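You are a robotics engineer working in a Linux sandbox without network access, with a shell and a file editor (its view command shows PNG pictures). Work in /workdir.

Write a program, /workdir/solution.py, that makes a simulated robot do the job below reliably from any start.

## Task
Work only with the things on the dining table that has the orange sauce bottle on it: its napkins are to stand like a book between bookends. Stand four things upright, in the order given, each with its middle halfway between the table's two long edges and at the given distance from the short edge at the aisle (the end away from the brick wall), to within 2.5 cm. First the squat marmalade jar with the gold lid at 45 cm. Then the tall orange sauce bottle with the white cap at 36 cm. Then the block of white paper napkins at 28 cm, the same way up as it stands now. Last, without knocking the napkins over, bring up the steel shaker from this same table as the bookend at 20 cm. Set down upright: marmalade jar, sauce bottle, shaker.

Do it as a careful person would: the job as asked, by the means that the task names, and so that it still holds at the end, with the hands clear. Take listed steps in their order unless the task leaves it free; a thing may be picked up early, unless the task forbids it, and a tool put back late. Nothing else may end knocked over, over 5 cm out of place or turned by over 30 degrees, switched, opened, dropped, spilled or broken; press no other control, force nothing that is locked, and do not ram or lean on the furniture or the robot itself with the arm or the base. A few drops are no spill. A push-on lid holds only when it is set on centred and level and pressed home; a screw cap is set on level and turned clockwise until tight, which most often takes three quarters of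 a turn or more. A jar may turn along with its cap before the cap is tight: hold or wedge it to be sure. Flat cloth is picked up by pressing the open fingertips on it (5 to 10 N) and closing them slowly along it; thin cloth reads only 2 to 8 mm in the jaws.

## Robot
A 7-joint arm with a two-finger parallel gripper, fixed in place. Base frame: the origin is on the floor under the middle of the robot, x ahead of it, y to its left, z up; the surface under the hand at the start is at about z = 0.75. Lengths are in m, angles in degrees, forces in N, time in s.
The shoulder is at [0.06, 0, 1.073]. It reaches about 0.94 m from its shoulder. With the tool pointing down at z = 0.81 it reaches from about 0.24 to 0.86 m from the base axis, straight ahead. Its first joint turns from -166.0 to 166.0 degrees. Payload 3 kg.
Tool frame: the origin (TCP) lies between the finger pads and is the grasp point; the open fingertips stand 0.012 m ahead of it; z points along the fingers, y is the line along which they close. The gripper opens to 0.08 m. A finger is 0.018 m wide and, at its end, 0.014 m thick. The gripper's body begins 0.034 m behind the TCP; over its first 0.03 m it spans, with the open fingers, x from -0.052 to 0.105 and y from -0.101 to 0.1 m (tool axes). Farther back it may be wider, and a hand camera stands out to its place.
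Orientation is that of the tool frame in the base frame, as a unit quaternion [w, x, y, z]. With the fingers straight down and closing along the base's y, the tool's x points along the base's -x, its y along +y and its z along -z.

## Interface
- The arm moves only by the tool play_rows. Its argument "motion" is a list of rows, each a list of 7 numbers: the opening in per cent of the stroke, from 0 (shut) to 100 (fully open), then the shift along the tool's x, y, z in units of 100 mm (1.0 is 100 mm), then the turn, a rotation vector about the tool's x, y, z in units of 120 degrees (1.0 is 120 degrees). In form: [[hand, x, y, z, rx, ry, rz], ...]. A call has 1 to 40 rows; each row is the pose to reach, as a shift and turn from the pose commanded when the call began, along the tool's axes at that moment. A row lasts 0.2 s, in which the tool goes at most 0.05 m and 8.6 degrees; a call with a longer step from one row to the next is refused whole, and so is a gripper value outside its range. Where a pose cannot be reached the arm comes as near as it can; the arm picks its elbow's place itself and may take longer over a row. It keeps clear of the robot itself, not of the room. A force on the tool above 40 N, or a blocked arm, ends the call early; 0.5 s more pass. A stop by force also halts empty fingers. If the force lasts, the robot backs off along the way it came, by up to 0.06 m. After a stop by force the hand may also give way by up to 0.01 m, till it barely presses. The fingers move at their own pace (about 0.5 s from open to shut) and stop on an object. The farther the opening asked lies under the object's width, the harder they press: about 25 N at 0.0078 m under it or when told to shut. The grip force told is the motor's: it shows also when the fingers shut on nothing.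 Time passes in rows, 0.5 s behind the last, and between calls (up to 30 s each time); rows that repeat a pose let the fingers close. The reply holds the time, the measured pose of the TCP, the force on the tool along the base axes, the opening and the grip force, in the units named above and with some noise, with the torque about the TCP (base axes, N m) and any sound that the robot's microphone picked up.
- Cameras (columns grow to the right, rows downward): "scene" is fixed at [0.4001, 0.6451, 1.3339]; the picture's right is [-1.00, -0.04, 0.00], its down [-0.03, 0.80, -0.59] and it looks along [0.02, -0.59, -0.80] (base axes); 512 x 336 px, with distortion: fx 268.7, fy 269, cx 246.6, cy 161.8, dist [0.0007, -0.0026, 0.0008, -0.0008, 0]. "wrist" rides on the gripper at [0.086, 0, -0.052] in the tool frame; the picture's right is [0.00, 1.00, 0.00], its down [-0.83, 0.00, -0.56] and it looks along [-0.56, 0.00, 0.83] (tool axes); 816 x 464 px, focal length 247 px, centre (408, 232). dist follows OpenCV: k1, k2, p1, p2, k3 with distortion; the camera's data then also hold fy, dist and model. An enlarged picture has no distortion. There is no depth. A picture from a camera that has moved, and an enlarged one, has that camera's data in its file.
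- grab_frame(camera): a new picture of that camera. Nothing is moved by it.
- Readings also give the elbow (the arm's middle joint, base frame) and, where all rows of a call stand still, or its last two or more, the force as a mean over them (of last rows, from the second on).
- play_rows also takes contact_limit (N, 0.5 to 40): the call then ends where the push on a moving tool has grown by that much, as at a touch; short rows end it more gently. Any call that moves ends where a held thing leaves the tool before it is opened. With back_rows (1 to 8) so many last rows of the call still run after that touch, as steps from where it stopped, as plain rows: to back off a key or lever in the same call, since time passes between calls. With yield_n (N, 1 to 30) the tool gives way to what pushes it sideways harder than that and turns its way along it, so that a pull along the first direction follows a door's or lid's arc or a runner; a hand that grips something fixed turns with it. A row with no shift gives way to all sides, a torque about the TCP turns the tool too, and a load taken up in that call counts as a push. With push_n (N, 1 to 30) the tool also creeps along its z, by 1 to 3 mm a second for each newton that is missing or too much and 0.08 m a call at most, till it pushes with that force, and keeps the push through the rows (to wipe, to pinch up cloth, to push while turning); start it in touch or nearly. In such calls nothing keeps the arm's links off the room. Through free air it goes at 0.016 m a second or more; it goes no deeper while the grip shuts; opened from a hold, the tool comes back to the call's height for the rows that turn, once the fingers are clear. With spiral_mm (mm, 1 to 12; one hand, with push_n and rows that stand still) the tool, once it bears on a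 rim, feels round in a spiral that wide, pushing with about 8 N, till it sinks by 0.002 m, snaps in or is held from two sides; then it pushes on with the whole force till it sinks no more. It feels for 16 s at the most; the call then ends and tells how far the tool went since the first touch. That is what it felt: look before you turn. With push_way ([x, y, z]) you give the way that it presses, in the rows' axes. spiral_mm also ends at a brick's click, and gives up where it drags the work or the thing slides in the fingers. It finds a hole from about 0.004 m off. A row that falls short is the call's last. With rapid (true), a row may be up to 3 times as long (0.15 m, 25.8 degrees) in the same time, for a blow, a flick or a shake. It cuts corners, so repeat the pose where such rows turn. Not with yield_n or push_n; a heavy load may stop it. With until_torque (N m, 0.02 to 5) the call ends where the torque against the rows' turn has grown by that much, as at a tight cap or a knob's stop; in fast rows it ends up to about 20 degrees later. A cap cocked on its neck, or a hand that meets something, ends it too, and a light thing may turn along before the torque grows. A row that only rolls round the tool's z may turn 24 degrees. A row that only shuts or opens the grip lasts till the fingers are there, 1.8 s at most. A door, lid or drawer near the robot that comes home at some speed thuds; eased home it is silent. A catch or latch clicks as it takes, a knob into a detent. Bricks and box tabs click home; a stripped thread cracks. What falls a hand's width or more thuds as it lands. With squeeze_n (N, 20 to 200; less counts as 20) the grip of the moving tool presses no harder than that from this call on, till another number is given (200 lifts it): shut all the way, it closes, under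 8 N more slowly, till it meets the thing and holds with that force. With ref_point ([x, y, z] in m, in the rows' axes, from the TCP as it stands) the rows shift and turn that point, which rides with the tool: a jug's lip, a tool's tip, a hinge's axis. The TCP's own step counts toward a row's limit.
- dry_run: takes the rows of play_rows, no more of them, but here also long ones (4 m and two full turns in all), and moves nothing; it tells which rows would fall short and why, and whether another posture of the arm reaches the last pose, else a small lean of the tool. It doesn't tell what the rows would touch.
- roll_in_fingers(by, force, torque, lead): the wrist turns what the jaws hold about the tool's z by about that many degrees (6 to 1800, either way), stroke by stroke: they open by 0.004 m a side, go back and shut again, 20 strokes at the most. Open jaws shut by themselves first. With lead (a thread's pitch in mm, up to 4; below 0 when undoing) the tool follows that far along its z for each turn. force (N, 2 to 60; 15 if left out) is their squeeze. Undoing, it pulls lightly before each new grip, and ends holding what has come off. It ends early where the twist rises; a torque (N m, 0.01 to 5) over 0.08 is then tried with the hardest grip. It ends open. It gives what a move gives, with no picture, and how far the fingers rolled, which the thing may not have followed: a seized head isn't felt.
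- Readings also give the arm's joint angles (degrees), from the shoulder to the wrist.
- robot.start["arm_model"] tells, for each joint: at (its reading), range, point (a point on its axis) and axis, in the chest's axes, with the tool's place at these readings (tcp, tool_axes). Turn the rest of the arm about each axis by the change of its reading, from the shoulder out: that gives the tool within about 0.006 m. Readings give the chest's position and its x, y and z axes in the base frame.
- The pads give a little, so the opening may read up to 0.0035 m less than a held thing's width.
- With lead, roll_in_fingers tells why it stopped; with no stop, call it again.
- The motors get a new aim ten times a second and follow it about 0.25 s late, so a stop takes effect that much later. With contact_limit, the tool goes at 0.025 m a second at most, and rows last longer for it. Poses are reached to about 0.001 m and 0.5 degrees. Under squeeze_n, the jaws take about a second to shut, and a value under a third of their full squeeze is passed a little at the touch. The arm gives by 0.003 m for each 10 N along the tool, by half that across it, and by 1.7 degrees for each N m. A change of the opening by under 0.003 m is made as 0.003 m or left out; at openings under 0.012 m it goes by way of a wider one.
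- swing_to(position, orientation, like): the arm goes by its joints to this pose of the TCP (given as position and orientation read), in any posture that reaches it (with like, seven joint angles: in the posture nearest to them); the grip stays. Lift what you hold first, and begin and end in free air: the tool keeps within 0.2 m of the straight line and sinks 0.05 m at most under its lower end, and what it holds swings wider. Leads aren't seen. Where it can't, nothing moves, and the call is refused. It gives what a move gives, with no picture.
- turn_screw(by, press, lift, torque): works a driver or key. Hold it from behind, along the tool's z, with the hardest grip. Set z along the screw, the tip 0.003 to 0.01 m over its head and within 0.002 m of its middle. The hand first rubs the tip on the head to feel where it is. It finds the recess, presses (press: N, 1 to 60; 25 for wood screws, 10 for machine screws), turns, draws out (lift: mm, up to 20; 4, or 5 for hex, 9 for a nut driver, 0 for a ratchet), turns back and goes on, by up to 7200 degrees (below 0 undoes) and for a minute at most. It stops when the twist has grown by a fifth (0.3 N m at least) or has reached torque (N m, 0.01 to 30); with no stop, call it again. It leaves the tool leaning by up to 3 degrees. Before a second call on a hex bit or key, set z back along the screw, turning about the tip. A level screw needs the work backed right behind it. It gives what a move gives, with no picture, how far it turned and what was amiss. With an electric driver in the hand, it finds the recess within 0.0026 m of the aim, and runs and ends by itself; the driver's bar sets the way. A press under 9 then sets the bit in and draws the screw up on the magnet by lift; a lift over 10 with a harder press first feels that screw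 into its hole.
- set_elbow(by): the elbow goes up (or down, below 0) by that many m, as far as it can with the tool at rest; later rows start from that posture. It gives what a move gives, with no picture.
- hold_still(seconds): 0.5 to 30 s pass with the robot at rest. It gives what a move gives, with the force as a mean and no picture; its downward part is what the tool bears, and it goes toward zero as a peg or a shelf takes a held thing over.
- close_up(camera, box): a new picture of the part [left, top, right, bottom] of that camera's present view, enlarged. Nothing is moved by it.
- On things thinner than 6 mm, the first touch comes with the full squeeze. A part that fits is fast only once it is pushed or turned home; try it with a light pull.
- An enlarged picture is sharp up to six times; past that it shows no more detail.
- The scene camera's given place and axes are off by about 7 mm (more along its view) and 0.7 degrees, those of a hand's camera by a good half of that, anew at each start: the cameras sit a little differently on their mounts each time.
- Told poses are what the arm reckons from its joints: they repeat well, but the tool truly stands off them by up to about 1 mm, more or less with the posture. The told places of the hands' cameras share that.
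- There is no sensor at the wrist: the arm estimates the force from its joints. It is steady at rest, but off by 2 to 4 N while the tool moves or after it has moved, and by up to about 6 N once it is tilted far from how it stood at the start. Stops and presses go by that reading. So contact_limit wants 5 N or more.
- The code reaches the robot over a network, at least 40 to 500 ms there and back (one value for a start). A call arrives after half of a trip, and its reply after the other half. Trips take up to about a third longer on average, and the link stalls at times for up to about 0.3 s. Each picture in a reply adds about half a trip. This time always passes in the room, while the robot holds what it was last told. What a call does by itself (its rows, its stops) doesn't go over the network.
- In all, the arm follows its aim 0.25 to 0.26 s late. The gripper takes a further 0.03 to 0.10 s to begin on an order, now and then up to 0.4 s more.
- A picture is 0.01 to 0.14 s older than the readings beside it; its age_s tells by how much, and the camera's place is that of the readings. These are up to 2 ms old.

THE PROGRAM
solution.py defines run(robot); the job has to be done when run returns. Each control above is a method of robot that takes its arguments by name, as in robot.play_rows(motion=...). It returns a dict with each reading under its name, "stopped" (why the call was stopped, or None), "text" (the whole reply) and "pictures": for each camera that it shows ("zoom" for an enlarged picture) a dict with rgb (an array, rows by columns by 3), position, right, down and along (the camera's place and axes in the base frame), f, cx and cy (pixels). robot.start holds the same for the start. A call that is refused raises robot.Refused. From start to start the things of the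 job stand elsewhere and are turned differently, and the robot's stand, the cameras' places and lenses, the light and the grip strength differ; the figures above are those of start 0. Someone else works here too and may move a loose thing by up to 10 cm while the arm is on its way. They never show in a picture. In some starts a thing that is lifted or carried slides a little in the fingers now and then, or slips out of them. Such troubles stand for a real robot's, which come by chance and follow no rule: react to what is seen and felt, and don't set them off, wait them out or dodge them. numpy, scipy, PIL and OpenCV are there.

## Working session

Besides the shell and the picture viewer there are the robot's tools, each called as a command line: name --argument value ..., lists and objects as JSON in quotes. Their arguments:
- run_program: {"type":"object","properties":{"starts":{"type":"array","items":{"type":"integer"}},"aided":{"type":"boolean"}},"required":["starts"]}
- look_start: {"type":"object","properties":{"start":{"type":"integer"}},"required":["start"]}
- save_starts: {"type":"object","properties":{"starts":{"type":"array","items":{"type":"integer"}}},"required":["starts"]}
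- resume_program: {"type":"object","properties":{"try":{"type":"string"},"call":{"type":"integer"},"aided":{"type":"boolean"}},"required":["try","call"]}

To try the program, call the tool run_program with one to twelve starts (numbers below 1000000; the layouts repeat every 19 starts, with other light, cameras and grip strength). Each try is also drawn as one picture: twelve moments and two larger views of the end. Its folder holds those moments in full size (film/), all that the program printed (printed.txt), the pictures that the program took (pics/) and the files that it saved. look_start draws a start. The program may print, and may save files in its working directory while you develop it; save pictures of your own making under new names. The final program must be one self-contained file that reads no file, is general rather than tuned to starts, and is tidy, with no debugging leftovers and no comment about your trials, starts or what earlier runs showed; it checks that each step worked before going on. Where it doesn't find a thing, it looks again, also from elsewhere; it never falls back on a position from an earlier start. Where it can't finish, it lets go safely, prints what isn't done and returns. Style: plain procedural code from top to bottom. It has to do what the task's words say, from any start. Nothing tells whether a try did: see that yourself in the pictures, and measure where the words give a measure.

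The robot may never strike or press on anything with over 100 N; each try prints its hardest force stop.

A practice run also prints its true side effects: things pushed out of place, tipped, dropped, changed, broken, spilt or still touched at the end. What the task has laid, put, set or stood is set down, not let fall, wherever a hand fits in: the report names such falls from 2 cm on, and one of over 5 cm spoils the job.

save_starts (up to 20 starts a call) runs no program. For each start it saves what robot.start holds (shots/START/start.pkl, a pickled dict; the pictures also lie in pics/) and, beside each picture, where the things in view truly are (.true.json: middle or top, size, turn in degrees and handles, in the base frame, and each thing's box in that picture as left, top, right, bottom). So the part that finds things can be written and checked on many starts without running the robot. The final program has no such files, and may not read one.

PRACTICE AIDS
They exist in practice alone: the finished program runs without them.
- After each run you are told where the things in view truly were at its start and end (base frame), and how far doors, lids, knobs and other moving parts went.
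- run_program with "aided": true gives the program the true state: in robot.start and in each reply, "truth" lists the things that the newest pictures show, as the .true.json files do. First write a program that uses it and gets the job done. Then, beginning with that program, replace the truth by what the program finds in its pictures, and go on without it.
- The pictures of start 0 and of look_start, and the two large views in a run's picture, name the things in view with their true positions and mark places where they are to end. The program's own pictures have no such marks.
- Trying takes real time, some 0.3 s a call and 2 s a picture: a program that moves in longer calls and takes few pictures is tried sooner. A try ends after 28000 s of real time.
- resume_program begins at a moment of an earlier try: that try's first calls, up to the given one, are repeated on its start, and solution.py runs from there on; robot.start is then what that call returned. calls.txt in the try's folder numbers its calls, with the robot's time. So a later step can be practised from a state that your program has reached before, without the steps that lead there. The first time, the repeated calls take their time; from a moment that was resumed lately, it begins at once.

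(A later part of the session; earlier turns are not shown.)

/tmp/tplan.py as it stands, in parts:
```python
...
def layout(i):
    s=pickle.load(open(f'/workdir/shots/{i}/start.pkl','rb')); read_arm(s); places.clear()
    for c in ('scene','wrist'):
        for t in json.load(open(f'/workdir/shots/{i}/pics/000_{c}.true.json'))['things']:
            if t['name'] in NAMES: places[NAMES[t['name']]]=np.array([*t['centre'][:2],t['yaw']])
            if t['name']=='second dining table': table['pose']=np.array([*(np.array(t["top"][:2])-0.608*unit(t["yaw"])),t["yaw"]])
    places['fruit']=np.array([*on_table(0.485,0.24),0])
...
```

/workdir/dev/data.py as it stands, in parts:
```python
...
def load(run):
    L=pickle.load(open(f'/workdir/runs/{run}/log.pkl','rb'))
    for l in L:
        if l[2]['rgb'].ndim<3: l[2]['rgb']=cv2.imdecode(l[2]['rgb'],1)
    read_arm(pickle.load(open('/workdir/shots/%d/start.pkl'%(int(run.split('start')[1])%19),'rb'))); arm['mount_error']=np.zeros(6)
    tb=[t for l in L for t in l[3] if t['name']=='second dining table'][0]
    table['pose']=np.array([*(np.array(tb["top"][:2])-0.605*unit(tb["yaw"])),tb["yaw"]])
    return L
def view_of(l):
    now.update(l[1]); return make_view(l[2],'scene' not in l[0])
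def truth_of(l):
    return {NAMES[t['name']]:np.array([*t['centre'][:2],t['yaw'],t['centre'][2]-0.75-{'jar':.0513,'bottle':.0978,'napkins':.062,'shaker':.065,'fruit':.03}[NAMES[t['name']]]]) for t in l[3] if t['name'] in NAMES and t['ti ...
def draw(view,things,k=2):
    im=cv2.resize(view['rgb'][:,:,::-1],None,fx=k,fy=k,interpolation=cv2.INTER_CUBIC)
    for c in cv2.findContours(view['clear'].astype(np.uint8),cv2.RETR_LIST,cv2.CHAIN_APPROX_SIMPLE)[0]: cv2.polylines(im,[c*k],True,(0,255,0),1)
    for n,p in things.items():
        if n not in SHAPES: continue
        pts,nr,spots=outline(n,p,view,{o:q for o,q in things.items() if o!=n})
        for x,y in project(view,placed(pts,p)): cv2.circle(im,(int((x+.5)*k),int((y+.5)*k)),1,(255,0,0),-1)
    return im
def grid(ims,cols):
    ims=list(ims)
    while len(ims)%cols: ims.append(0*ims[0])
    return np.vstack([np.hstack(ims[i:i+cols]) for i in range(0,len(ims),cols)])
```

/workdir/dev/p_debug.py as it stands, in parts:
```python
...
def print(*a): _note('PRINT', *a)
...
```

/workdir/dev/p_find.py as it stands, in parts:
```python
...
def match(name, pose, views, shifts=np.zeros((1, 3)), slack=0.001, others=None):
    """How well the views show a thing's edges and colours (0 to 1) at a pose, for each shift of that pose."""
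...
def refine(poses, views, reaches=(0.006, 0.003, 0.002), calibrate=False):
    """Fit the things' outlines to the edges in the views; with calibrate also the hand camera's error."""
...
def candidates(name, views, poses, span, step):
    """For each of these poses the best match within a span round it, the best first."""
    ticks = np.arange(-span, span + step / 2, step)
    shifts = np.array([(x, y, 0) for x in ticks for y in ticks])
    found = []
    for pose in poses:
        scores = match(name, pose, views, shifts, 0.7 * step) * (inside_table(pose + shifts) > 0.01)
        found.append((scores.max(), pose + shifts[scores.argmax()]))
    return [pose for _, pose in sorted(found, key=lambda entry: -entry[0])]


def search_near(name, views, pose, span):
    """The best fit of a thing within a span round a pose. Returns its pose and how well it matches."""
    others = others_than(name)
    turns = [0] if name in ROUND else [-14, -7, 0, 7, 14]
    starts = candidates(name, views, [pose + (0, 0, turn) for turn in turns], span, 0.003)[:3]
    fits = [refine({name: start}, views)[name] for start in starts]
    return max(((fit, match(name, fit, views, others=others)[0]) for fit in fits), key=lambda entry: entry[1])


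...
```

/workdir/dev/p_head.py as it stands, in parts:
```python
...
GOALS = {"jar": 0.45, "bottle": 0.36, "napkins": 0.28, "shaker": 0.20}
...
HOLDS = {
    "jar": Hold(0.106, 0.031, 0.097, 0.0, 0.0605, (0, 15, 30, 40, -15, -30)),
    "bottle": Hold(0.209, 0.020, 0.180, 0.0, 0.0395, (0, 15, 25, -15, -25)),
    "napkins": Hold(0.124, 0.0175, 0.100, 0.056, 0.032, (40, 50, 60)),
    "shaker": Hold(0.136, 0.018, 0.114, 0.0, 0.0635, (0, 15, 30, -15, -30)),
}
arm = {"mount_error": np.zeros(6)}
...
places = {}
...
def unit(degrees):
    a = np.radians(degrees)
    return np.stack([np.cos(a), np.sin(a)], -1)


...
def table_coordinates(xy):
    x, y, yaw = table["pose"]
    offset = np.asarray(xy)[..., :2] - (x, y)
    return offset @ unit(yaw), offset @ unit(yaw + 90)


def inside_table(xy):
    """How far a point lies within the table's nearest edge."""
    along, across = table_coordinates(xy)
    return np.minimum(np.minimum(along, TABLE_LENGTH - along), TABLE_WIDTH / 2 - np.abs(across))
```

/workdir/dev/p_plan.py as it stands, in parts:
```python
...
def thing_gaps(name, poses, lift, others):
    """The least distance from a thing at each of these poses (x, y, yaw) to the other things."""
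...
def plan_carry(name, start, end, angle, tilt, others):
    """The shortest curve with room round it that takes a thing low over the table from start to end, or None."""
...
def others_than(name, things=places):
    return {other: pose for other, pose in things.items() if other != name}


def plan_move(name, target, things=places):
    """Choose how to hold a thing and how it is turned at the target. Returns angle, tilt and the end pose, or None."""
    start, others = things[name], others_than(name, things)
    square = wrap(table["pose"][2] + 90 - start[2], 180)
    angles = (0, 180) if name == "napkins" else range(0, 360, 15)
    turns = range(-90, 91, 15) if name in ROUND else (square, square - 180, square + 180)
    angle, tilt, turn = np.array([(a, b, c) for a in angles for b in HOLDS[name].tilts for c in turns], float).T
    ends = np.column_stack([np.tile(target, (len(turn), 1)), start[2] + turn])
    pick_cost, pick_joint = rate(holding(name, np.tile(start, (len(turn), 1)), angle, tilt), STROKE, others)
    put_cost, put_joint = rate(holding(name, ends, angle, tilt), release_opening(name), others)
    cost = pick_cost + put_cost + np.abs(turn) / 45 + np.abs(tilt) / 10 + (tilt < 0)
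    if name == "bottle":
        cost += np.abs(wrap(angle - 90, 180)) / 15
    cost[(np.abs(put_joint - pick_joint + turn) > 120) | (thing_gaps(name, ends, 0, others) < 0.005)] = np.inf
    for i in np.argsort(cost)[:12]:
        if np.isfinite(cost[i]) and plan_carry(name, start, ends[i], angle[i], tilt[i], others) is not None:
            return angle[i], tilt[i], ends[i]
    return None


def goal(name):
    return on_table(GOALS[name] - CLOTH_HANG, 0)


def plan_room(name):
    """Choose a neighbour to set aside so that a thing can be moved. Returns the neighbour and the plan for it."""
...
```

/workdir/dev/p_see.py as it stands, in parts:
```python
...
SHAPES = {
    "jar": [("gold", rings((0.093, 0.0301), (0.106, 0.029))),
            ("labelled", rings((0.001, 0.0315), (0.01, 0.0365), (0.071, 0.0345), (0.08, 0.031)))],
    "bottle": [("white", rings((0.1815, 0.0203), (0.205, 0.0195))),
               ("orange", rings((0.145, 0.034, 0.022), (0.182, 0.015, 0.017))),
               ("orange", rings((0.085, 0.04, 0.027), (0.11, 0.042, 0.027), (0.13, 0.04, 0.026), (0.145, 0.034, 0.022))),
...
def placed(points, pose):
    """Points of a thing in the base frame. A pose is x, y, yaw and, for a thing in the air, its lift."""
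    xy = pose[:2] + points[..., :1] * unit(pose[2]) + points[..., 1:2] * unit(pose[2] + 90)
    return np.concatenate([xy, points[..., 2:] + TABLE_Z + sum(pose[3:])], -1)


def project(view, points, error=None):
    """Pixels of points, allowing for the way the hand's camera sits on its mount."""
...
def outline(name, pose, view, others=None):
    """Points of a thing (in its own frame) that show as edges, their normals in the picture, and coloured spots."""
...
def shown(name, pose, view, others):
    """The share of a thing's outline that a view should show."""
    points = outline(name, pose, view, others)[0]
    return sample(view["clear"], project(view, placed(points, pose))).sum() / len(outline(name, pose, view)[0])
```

```bash
cd /workdir; grep -B6 -A9 "not where" runs/008_start26/out.txt | cut -c1-150; echo; head -22 runs/008_start20/out.txt | grep -v search| cut -c1-150; echo; for s in 27 29 32; do grep -E "MOVE|obs.*shaker|near" runs/008_start$s/out.txt | cut -c1-120; echo; done; cat runs/008_*/out.txt | grep near | cut -c1-80
```

```text
   22   search bottle 0.80 err [1. 4.]
   22   search napkins 0.77 err [2. 0.]
   22   search shaker 0.86 err [6. 1.]
   22   fruit (array([0.5  , 0.245]), 'err [ 3. 11.]') table [ 0.2663  0.1712 44.8442] mount [ 1.   1.7  9.  -5.6  4.1 -0.2]
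   22 MOVE jar hd 240 tilt 0 [ 0.311 -0.19 ] -> [0.44 0.  ]
   41   near 6 napkins 0.68 err [10. 37.]
   41 PRINT Looking again: the napkins is not where it was.
   52   search jar 0.89 err [-0. -1.]
   52   search bottle 0.86 err [-2. -0.]
   52   search napkins 0.87 err [-0. -0.]
   52   search shaker 0.90 err [-2.  2.]
   52   fruit (array([0.5  , 0.245]), 'err [ 3. 11.]') table [ 0.2663  0.1712 44.8442] mount [ 1.   1.7  9.  -5.6  4.1 -0.2]
   52 MOVE jar hd 240 tilt 0 [ 0.311 -0.19 ] -> [0.44 0.  ]
   70   obs 10 c18 jar shift 1 err [-1. -1.] [ 0.311 -0.189]
   73   obs 11 c20 jar shift 0 err [-1. -1.] [ 0.311 -0.189]
   82    clr 13 c25 jar 1 lift -0 w 60.1 g 22 [-1.5, 0.5, 1.8] | true foot 0 tilt 0 off [0. 1.]

    3 table 178 [ 0.308  0.209 45.   ]
   21   fruit (array([0.5  , 0.245]), 'err [ 5. 10.]') table [ 0.3055  0.2045 45.0131] mount [ 2.3  0.6  7.4 -6.5  6.  -1.9]
   21 MOVE jar hd 239 tilt 30 [ 0.367 -0.183] -> [0.44 0.  ]
   39   obs 6 c10 jar shift 2 err [-0.  2.] [ 0.366 -0.181]
   42   obs 7 c12 jar shift 6 err [0. 7.] [ 0.371 -0.177]
   51    clr 9 c17 jar -9 lift -0 w 60.4 g 20 [2.0, -2.5, -0.7] | true foot 0 tilt 0 off [ 2. -7.]
   54    clr 10 c19 jar 22 lift 30 w 60.4 g 20 [2.6, -1.3, -7.0] | true foot 30 tilt 1 off [ 1. -7.]
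   56    clr 11 c21 jar 22 lift 30 w 60.2 g 20 [2.2, -2.5, -5.4] | true foot 30 tilt 1 off [ 2. -7.]
   58    clr 12 c23 jar 20 lift 30 w 60.2 g 20 [3.2, -2.6, -6.0] | true foot 30 tilt 1 off [ 2. -7.]
   60    clr 13 c25 jar 21 lift 30 w 60.2 g 20 [3.7, -1.5, -4.7] | true foot 30 tilt 1 off [ 3. -7.]
   62    clr 14 c27 jar 21 lift 30 w 60.2 g 20 [2.8, -1.7, -5.1] | true foot 30 tilt 1 off [ 3. -7.]
   64    clr 15 c29 jar 21 lift 30 w 60.2 g 20 [2.8, -1.2, -4.6] | true foot 30 tilt 1 off [ 4. -6.]
   66    clr 16 c31 jar 22 lift 30 w 60.2 g 19 [2.3, -0.6, -4.2] | true foot 30 tilt 1 off [ 4. -7.]
   68    clr 17 c33 jar 21 lift 30 w 60.2 g 20 [2.7, -1.2, -4.3] | true foot 30 tilt 1 off [ 5. -6.]
   70   call 35 STOP stopped in row 18: the force on the tool changed by as much  [2.6, -1.6, -1.5] h 0.097 w 0.0602
   80   obs 18 c39 jar shift 5 err [-2.  2.] [ 0.439 -0.005]
   80 MOVE bottle hd 182 tilt 0 [ 0.25  -0.202] -> [0.35 0.  ]
   85   obs 19 c42 bottle shift 1 err [-1. -0.] [ 0.25  -0.201]

   21 MOVE jar hd 330 tilt 15 [ 0.441 -0.139] -> [ 0.44 -0.  ]
   78 MOVE bottle hd 179 tilt 0 [ 0.131 -0.182] -> [ 0.35 -0.  ]
  134 MOVE shaker hd 150 tilt 0 [0.11  0.239] -> [0.09 0.26]
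  141   obs 33 c76 shaker shift 1 err [-1.  1.] [0.108 0.239]
  144   obs 34 c78 shaker shift 57 err [-2. -0.] [0.054 0.255]
  144 MOVE napkins hd 270 tilt 40 [0.228 0.095] -> [ 0.27 -0.  ]
  204 MOVE shaker hd 180 tilt 0 [0.054 0.255] -> [ 0.19 -0.  ]
  211   obs 53 c123 shaker shift 1 err [-2. -1.] [0.053 0.254]
  214   obs 54 c125 shaker shift 0 err [-1. -1.] [0.054 0.254]
  258   obs 68 c158 shaker shift 1 err [-2. -0.] [0.191 0.   ]

   21 MOVE jar hd 345 tilt 0 [ 0.361 -0.084] -> [ 0.44 -0.  ]
   76 MOVE bottle hd 174 tilt 0 [ 0.257 -0.116] -> [ 0.35 -0.  ]
  119 MOVE napkins hd 270 tilt 50 [0.335 0.139] -> [ 0.27 -0.  ]
  165 MOVE shaker hd 180 tilt 0 [0.108 0.241] -> [ 0.19 -0.  ]
  172   obs 40 c96 shaker shift 1 err [-1.  1.] [0.109 0.242]
  175   near 41 shaker 0.60 err [ -8. -13.]
  175   obs 41 c98 shaker shift 65 err [ -8. -13.] [0.146 0.295]
  175 MOVE shaker hd 180 tilt 0 [0.146 0.295] -> [ 0.19 -0.  ]
  181   obs 42 c101 shaker shift 15 err [-1. -0.] [0.161 0.298]
  181 MOVE shaker hd 180 tilt 0 [0.161 0.298] -> [ 0.19 -0.  ]
  184   obs 43 c103 shaker shift 1 err [-0. -0.] [0.161 0.298]
  187   obs 44 c105 shaker shift 0 err [ 0. -1.] [0.161 0.297]
  230   obs 58 c138 shaker shift 1 err [-1. -1.] [ 0.19 -0.  ]

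   26 MOVE jar hd 330 tilt 30 [ 0.514 -0.171] -> [0.44 0.  ]
   98 MOVE bottle hd 180 tilt 0 [ 0.219 -0.216] -> [ 0.35 -0.  ]
  165 MOVE napkins hd 270 tilt 40 [0.252 0.115] -> [ 0.27 -0.  ]
  217 MOVE shaker hd 180 tilt 0 [0.109 0.242] -> [ 0.19 -0.  ]
  225   obs 43 c102 shaker shift 1 err [-1. -1.] [0.109 0.241]
  229   obs 44 c104 shaker shift 52 err [-0. -2.] [0.081 0.198]
  229 MOVE shaker hd 180 tilt 0 [0.081 0.198] -> [ 0.19 -0.  ]
  236   obs 45 c107 shaker shift 1 err [-1. -1.] [0.081 0.198]
  240   obs 46 c109 shaker shift 1 err [-0. -1.] [0.081 0.199]
  265   obs 50 c122 shaker shift 6 err [-1. -1.] [0.086 0.179]
  265 MOVE shaker hd 180 tilt 0 [0.086 0.179] -> [ 0.19 -0.  ]
  271   obs 51 c125 shaker shift 0 err [-1. -1.] [0.086 0.178]
  275   obs 52 c127 shaker shift 1 err [-0. -1.] [0.087 0.179]
  320   obs 62 c152 shaker shift 6 err [-0. -0.] [0.181 0.009]
  320 MOVE shaker hd 180 tilt 0 [0.181 0.009] -> [ 0.19 -0.  ]
  326   obs 63 c155 shaker shift 0 err [-0. -1.] [0.18  0.009]
  330   obs 64 c157 shaker shift 1 err [0. 0.] [0.181 0.009]
  361   obs 69 c172 shaker shift 0 err [ 1. -0.] [ 0.19 -0.  ]

  170   near 35 napkins 0.63 err [-1. -0.]
   41   near 6 napkins 0.68 err [10. 37.]
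  175   near 41 shaker 0.60 err [ -8. -13.]
```

View /workdir/runs/008_start32/film.png

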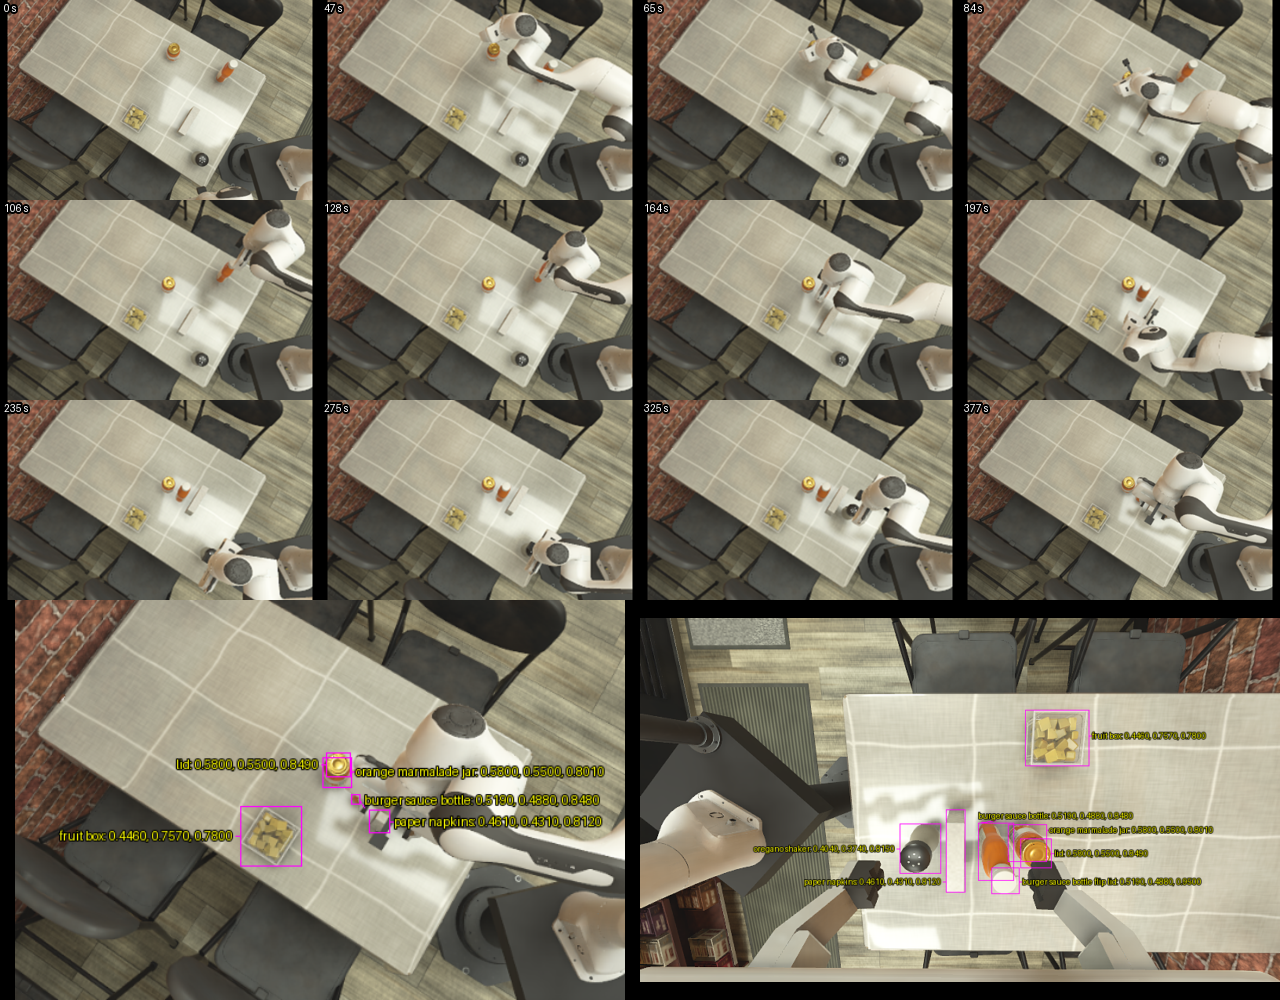

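```bash
cd /workdir; cat > /tmp/t14.py <<'EOF'
exec(open('/workdir/dev/data.py').read())
L=load('008_start20'); arm['mount_error']=np.array([2.3,0.6,7.4,-6.5,6,-1.9])*1e-3
ims=[]
for i in (6,7,8):
    l=L[i]; v=view_of(l); T={n:p[:3] for n,p in truth_of(l).items()}; places.clear(); places.update(T); n='jar'
    p,s=search_near(n,[v],T[n],0.06); q=refine({n:T[n]},[v])[n]
    print(i,1000*(p-T[n]),s,1000*(q-T[n]),match(n,q,[v]),match(n,T[n],[v]))
    px=project(v,placed(np.vstack([c for _,c in SHAPES[n]]),T[n]))
    lo,hi=px.min(0)-12,px.max(0)+12
    c=(lo+hi)/2; r=max(hi-lo)/2; k=250/r
    M=np.array([[k,0,250-k*c[0]],[0,k,250-k*c[1]]])
    im=cv2.warpAffine(v['rgb'][:,:,::-1].copy(),M,(500,500),flags=cv2.INTER_CUBIC)
    for pose,col in ((T[n],(255,255,0)),(p,(255,0,255))):
        pts,nr,spots=outline(n,pose,v)
        for x,y in project(v,placed(pts,pose))@M[:,:2].T+M[:,2]: cv2.circle(im,(int(x),int(y)),2,col,-1)
    ims.append(im)
cv2.imwrite('/tmp/v.png',grid(ims,3))
EOF
python /tmp/t14.py
```

```text
6 [-0.3868  2.0256  0.    ] 0.9517908510954484 [-0.4071  1.9518  0.    ] [0.9531] [0.9415]
7 [-0.474  1.445  0.   ] 0.9608998732133345 [-0.478   1.4687  0.    ] [0.9609] [0.9458]
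8 [-0.8728  1.717   0.    ] 0.9672927241171559 [-0.978  1.735  0.   ] [0.9672] [0.9427]
```

View /tmp/v.png

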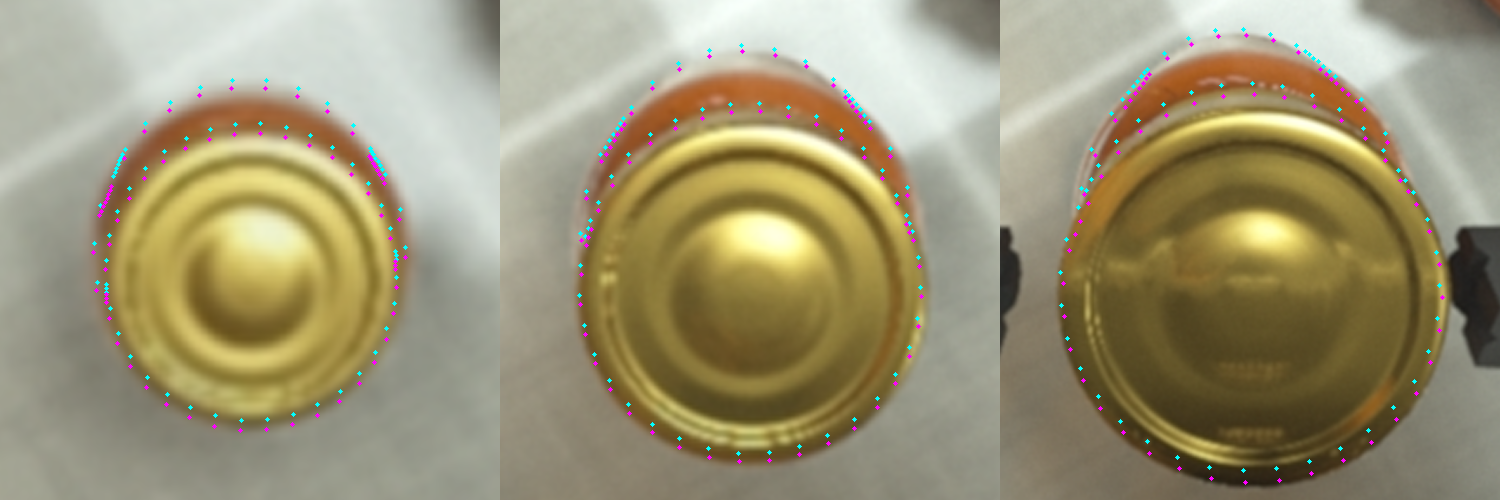

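```bash
cd /workdir; python - <<'EOF'
s=open('dev/p_find.py').read()
s=s.replace('''        found.append((scores.max(), pose + shifts[scores.argmax()]))''','''        scores = cv2.GaussianBlur(scores.reshape(len(ticks), -1), (3, 3), 0.7)
        found.append((scores.max(), pose + shifts[scores.argmax()]))''')
s=s.replace('''span, 0.003)[:3]
''','''span, 0.003)[:3] + [pose]
''')
open('dev/p_find.py','w').write(s)
EOF
cat > /tmp/t15.py <<'EOF'
exec(open('/workdir/dev/data.py').read())
import re
rng=np.random.default_rng(0)
pos={n:[] for n in GOALS}; bad=[]
for run in sys.argv[1:]:
    L=load(run); out=open(f'/workdir/runs/{run}/out.txt').read()
    arm['mount_error']=np.array(re.search(r'mount \[(.*)\]',out)[1].split(),float)*1e-3
    for i,l in enumerate(L):
        if not l[0].startswith('observe'): continue
        v=view_of(l); T={n:p[:3] for n,p in truth_of(l).items()}; places.clear(); places.update(T)
        for n in GOALS:
            if n not in T: continue
            sh=shown(n,T[n],v,others_than(n))
            if sh<0.7: continue
            p,s=search_near(n,[v],T[n]+[*rng.normal(size=2)*0.002,0],0.06); e=1000*np.linalg.norm(p[:2]-T[n][:2]); pos[n].append((s,e))
            if s<0.65 or e>5: bad.append('%s %d %s sh%.2f s%.2f e%.0f d%.2f'%(run,i,n,sh,s,e,np.linalg.norm(v['position'][:2]-p[:2])))
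for n in GOALS: print(n,len(pos[n]),np.percentile([s for s,e in pos[n]],[0,5,25,50]).round(2),np.percentile([e for s,e in pos[n]],[50,90,100]).round(1))
print('\n'.join(bad))
EOF
time python /tmp/t15.py $(cd runs; ls -d 008_*)
```

```text
Traceback (most recent call last):
  File "/tmp/t15.py", line 17, in <module>
    for n in GOALS: print(n,len(pos[n]),np.percentile([s for s,e in pos[n]],[0,5,25,50]).round(2),np.percentile([e for s,e in pos[n]],[50,90,100]).round(1))
                                        ~~~~~~~~~~~~~^^^^^^^^^^^^^^^^^^^^^^^^^^^^^^^^^^^
IndexError: index -1 is out of bounds for axis 0 with size 0

real	0m5.391s
user	0m5.259s
sys	0m0.220s
```

```bash
cd /workdir; python -c "
import pickle,collections
print(collections.Counter(l[0] for l in pickle.load(open('runs/008_start20/log.pkl','rb'))))"; sed -i "s/l\[0\].startswith('observe')/'observe' in l[0]/; s/if not 'observe' in/if 'observe' not in/" /tmp/t15.py; grep observe /tmp/t15.py
```

```text
Counter({'look/clearance': 39, 'look/observe': 12, 'look/look_from': 6, 'look/move': 4, 'start scene': 1, 'start wrist': 1, 'look/run': 1})
        if 'observe' not in l[0]: continue
```

```bash
cd /workdir; time python /tmp/t15.py $(cd runs; ls -d 008_*) 2>&1 | tail -30
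```

```text
jar 69 [0.81 0.82 0.87 0.91] [1.7 2.8 4.6]
bottle 73 [0.75 0.83 0.87 0.9 ] [1.3 2.6 4.5]
napkins 109 [0.63 0.83 0.87 0.9 ] [1.7 3.1 9.2]
shaker 67 [0.83 0.86 0.88 0.9 ] [1.4 2.8 4.5]
008_start19 35 napkins sh1.00 s0.63 e1 d0.02
008_start29 7 napkins sh1.00 s0.90 e5 d0.27
008_start30 47 napkins sh0.74 s0.90 e6 d0.35
008_start33 47 napkins sh0.71 s0.89 e9 d0.35
real	0m39.467s
user	0m39.310s
sys	0m0.293s
```

```bash
cd /workdir; cat > /tmp/t16.py <<'EOF'
exec(open('/workdir/dev/data.py').read())
import re
ims=[]
for a in sys.argv[1:]:
    run,idx=a.split(':'); L=load(run); out=open(f'/workdir/runs/{run}/out.txt').read()
    arm['mount_error']=np.array(re.search(r'mount \[(.*)\]',out)[1].split(),float)*1e-3
    for i in map(int,idx.split(',')):
        l=L[i]; T={n:(p if abs(p[3])>0.004 else p[:3]) for n,p in truth_of(l).items()}
        v=view_of(l); im=draw(v,T,1); cv2.putText(im,'%s %d'%(run,i),(20,30),0,0.6,(0,0,255),2); ims.append(im)
        print(run,i,{n:round(float(match(n,p,[v])[0]),2) for n,p in T.items() if n in SHAPES})
cv2.imwrite('/tmp/v.png',grid(ims,2))
EOF
python /tmp/t16.py 008_start19:34,35,36 008_start26:6
```

```text
008_start19 34 {'jar': 0.06, 'bottle': 0.87, 'napkins': 0.85, 'shaker': 0.0}
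008_start19 35 {'jar': 0.82, 'bottle': 0.86, 'napkins': 0.63, 'shaker': 0.0}
008_start19 36 {'jar': 0.88, 'bottle': 0.92, 'napkins': 0.89, 'shaker': 0.8}
008_start26 6 {'jar': 0.91, 'bottle': 0.83, 'napkins': 0.76, 'shaker': 0.83}
```

View /tmp/v.png

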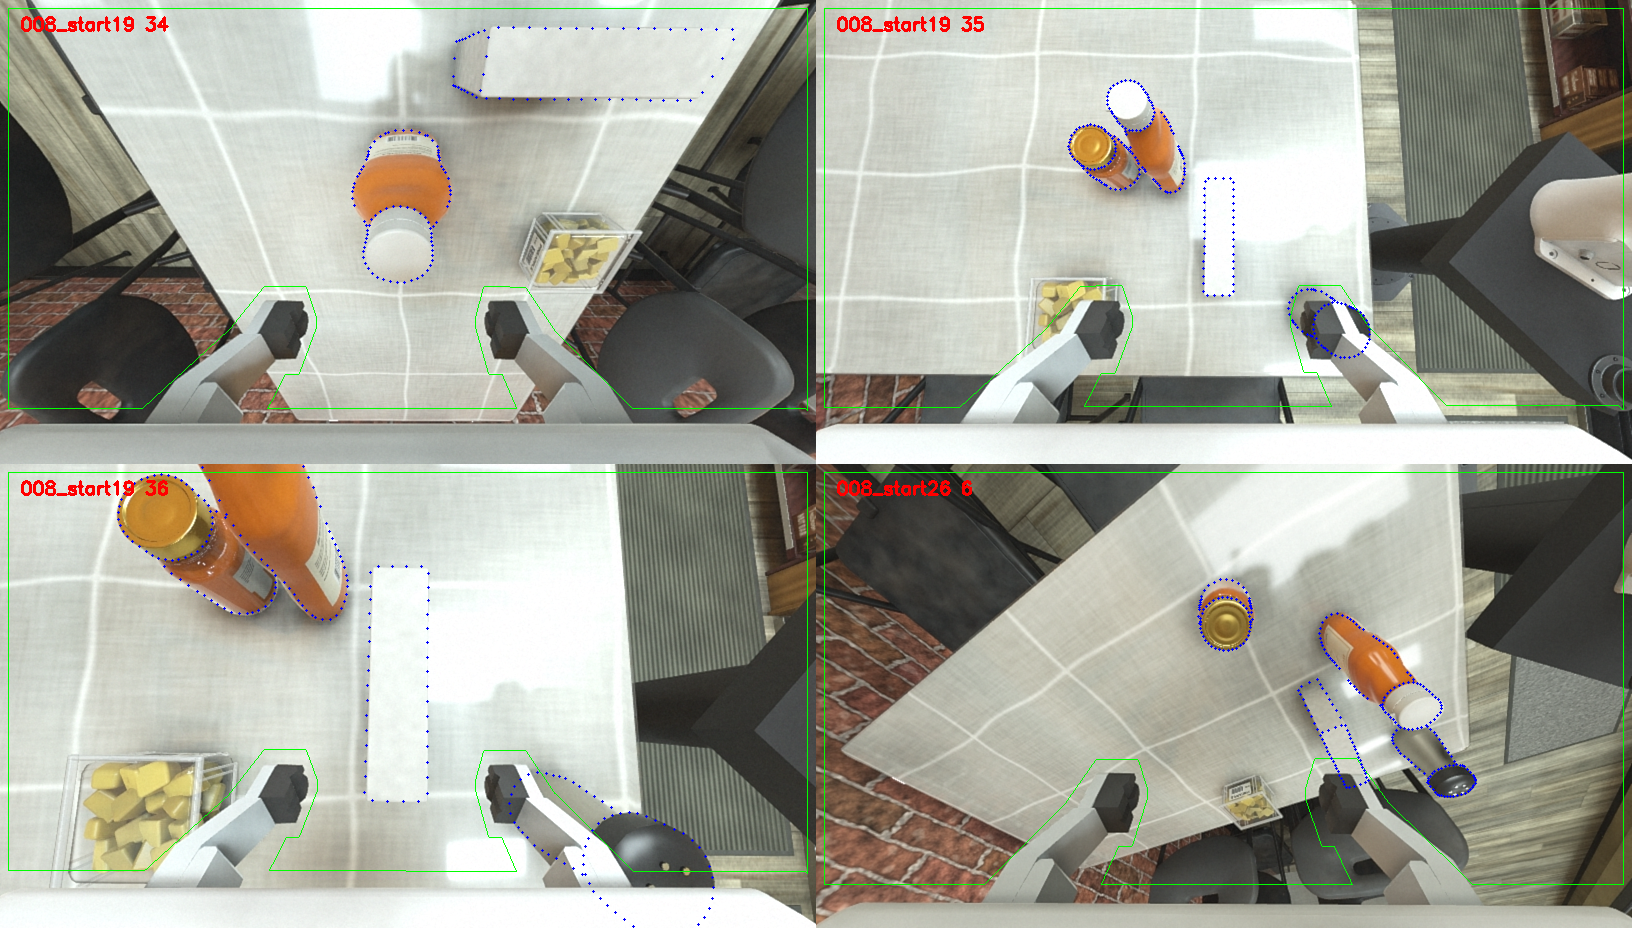

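```bash
cd /workdir; python - <<'EOF'
import pickle,glob,numpy as np
np.set_printoptions(suppress=True,precision=3,linewidth=200)
for f in sorted(glob.glob('runs/00[78]_start*/log.pkl')):
    L=pickle.load(open(f,'rb')); s,w=L[0][2],L[1][2]
    print(f[5:16],'scene f %.0f'%s['f'],np.array(s.get('dist',[0]))[:2],s.get('model'),'| wrist f %.0f'%w['f'],w['cx'],w['cy'],[k for k in w if k not in('rgb','position','right','down','along','f','cx','cy')],np.array(w['along']))
EOF
```

```text
007_start2/ scene f 414 [ 0.001 -0.003] radial | wrist f 247 408.0 232.0 ['age_s'] [ 0.561  0.    -0.828]
007_start23 scene f 381 [ 0.001 -0.003] radial | wrist f 247 408.0 232.0 ['age_s'] [ 0.563  0.    -0.826]
007_start35 scene f 463 [ 0.001 -0.003] radial | wrist f 247 408.0 232.0 ['age_s'] [ 0.561 -0.001 -0.828]
007_start6/ scene f 463 [ 0.001 -0.003] radial | wrist f 247 408.0 232.0 ['age_s'] [ 0.561 -0.001 -0.828]
008_start19 scene f 242 [ 0.001 -0.003] radial | wrist f 247 408.0 232.0 ['age_s'] [ 0.562  0.001 -0.827]
008_start20 scene f 463 [ 0.001 -0.003] radial | wrist f 247 408.0 232.0 ['age_s'] [ 0.563  0.001 -0.827]
008_start22 scene f 344 [ 0.001 -0.003] radial | wrist f 247 408.0 232.0 ['age_s'] [ 0.562 -0.    -0.827]
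008_start24 scene f 463 [ 0.001 -0.003] radial | wrist f 247 408.0 232.0 ['age_s'] [ 0.562  0.001 -0.827]
008_start26 scene f 395 [ 0.001 -0.003] radial | wrist f 247 408.0 232.0 ['age_s'] [ 0.562 -0.002 -0.828]
008_start27 scene f 463 [ 0.001 -0.003] radial | wrist f 247 408.0 232.0 ['age_s'] [ 0.564  0.001 -0.826]
008_start28 scene f 346 [ 0.001 -0.003] radial | wrist f 247 408.0 232.0 ['age_s'] [ 0.56  -0.    -0.828]
008_start29 scene f 399 [ 0.001 -0.003] radial | wrist f 247 408.0 232.0 ['age_s'] [ 0.562  0.    -0.827]
008_start30 scene f 380 [ 0.001 -0.003] radial | wrist f 247 408.0 232.0 ['age_s'] [ 0.562  0.    -0.827]
008_start31 scene f 259 [ 0.001 -0.003] radial | wrist f 247 408.0 232.0 ['age_s'] [ 0.563 -0.001 -0.826]
008_start32 scene f 395 [ 0.001 -0.003] radial | wrist f 247 408.0 232.0 ['age_s'] [ 0.562 -0.001 -0.827]
008_start33 scene f 263 [ 0.001 -0.003] radial | wrist f 247 408.0 232.0 ['age_s'] [ 0.563 -0.001 -0.827]
```

```bash
cd /workdir; sed -i 's/pick_cost, pick_joint = rate(holding(name, np.tile(start, (len(turn), 1)), angle, tilt), STROKE, others)/pick_cost, pick_joint = rate(holding(name, np.tile(start, (len(turn), 1)), angle, tilt), release_opening(name), others)/' dev/p_plan.py
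cat > /tmp/tplan2.py <<'EOF'
__name__='x'
exec(open('/tmp/tplan.py').read())
part=int(sys.argv[1]); rng=np.random.default_rng(part)
for i in range(part,19,2):
    layout(i); todo=list(GOALS); msg=[]
    while todo:
        n=todo[0]; p=plan_move(n,goal(n)); parked=False
        if p is None: n,p=plan_room(n); parked=True
        else: todo.pop(0)
        a,tl,e=p; st=places[n].copy(); path=plan_carry(n,st,e,a,tl,others_than(n))
        if not parked:
            tests=[('mid%d'%k,np.array([*(path[k,:2]+HOLDS[n].offset*unit(path[k,3])+rng.normal(size=2)*0.004),path[k,3]-a+rng.normal()*3])) for k in ((6,12,18,24,29) if n=='napkins' else (10,20,29))]
            for k in range(5 if n=='shaker' else 2):
                while True:
                    q=st+[*(rng.uniform(0.04,0.1)*unit(rng.uniform(0,360))),rng.uniform(-20,20)]
                    if inside_table(q)>0.04 and thing_gaps(n,q[None],0,others_than(n))[0]>0.015: break
                tests.append(('moved',q))
            for tag,q in tests:
                places[n]=q
                if plan_move(n,goal(n)) is None:
                    try: r='park '+plan_room(n)[0]
                    except Trouble: r='FAIL'
                    msg.append('%s %s %s %s'%(n,tag,np.round(table_coordinates(q),3),r))
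        places[n]=e
    print(i,'; '.join(msg),flush=True)
EOF
export OMP_NUM_THREADS=1 OPENBLAS_NUM_THREADS=1; (python /tmp/tplan2.py 0 > /tmp/o0.txt 2>&1 & python /tmp/tplan2.py 1 > /tmp/o1.txt 2>&1; wait); cat /tmp/o0.txt /tmp/o1.txt
```

```text
0 
2 napkins moved [0.35 0.2 ] park bottle
4 
6 
8 
10 
12 
14 
16 
18 
1 
3 
5 
7 
9 
11 napkins moved [0.272 0.176] park shaker
13 jar moved [ 0.563 -0.211] FAIL
15 napkins moved [0.225 0.128] park shaker
17 jar moved [ 0.508 -0.151] park bottle
```

```bash
cd /workdir; cat > /tmp/t17.py <<'EOF'
exec(open('/workdir/dev/data.py').read())
import re
rng=np.random.default_rng(0)
R=[]
for run in sys.argv[1:]:
    L=load(run); out=open(f'/workdir/runs/{run}/out.txt').read()
    arm['mount_error']=np.array(re.search(r'mount \[(.*)\]',out)[1].split(),float)*1e-3
    for i,l in enumerate(L):
        if not any(k in l[0] for k in('observe','clearance','move')): continue
        if 'clearance' in l[0] and i%2: continue
        v=view_of(l); T={n:(p if p[3]>0.004 else p[:3]) for n,p in truth_of(l).items()}; places.clear(); places.update(T)
        for n in GOALS:
            if n not in T or len(T[n])>3: continue
            p=T[n]+[*rng.normal(size=2)*0.001,0]; o=others_than(n)
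            sh=shown(n,p,v,o)
            if sh<0.4: continue
            q=T[n]+[*(rng.uniform(0.04,0.1)*unit(rng.uniform(0,360))),0]
            R.append((list(GOALS).index(n),sh,match(n,p,[v],slack=0.002,others=o)[0],shown(n,q,v,o)*(inside_table(q)>0.03),match(n,q,[v],slack=0.002,others=o)[0]))
            if R[-1][2]<0.5: print(run,i,l[0],n,'%.2f %.2f'%R[-1][1:3])
R=np.array(R)
for k,n in enumerate(GOALS):
    for lo,hi in ((0.4,0.7),(0.7,1.1)):
        a=R[(R[:,0]==k)&(R[:,1]>=lo)&(R[:,1]<hi),2]; b=R[(R[:,0]==k)&(R[:,3]>=lo)&(R[:,3]<hi),4]
        print(n,lo,len(a),np.percentile(a,[0,2,10,50]).round(2),len(b),np.percentile(b,[50,75,90,100]).round(2))
EOF
time python /tmp/t17.py $(cd runs; ls -d 008_*) 2>&1 | tail -40
```

```text
008_start24 7 look/observe bottle 0.41 0.18
008_start28 28 look/clearance napkins 0.90 0.48
008_start33 33 look/observe bottle 0.43 0.21
jar 0.4 47 [0.54 0.57 0.7  0.88] 36 [0.12 0.16 0.21 0.28]
jar 0.7 93 [0.75 0.79 0.88 0.93] 80 [0.03 0.06 0.09 0.28]
bottle 0.4 50 [0.18 0.21 0.76 0.91] 33 [0.21 0.27 0.43 0.62]
bottle 0.7 87 [0.71 0.79 0.86 0.92] 77 [0.11 0.17 0.26 0.45]
napkins 0.4 70 [0.53 0.56 0.69 0.9 ] 63 [0.32 0.39 0.43 0.7 ]
napkins 0.7 181 [0.48 0.74 0.84 0.92] 155 [0.37 0.44 0.52 0.7 ]
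shaker 0.4 21 [0.74 0.74 0.78 0.89] 13 [0.29 0.33 0.36 0.37]
shaker 0.7 93 [0.75 0.8  0.9  0.93] 80 [0.15 0.32 0.41 0.6 ]
real	0m46.200s
user	0m45.439s
sys	0m0.390s
```

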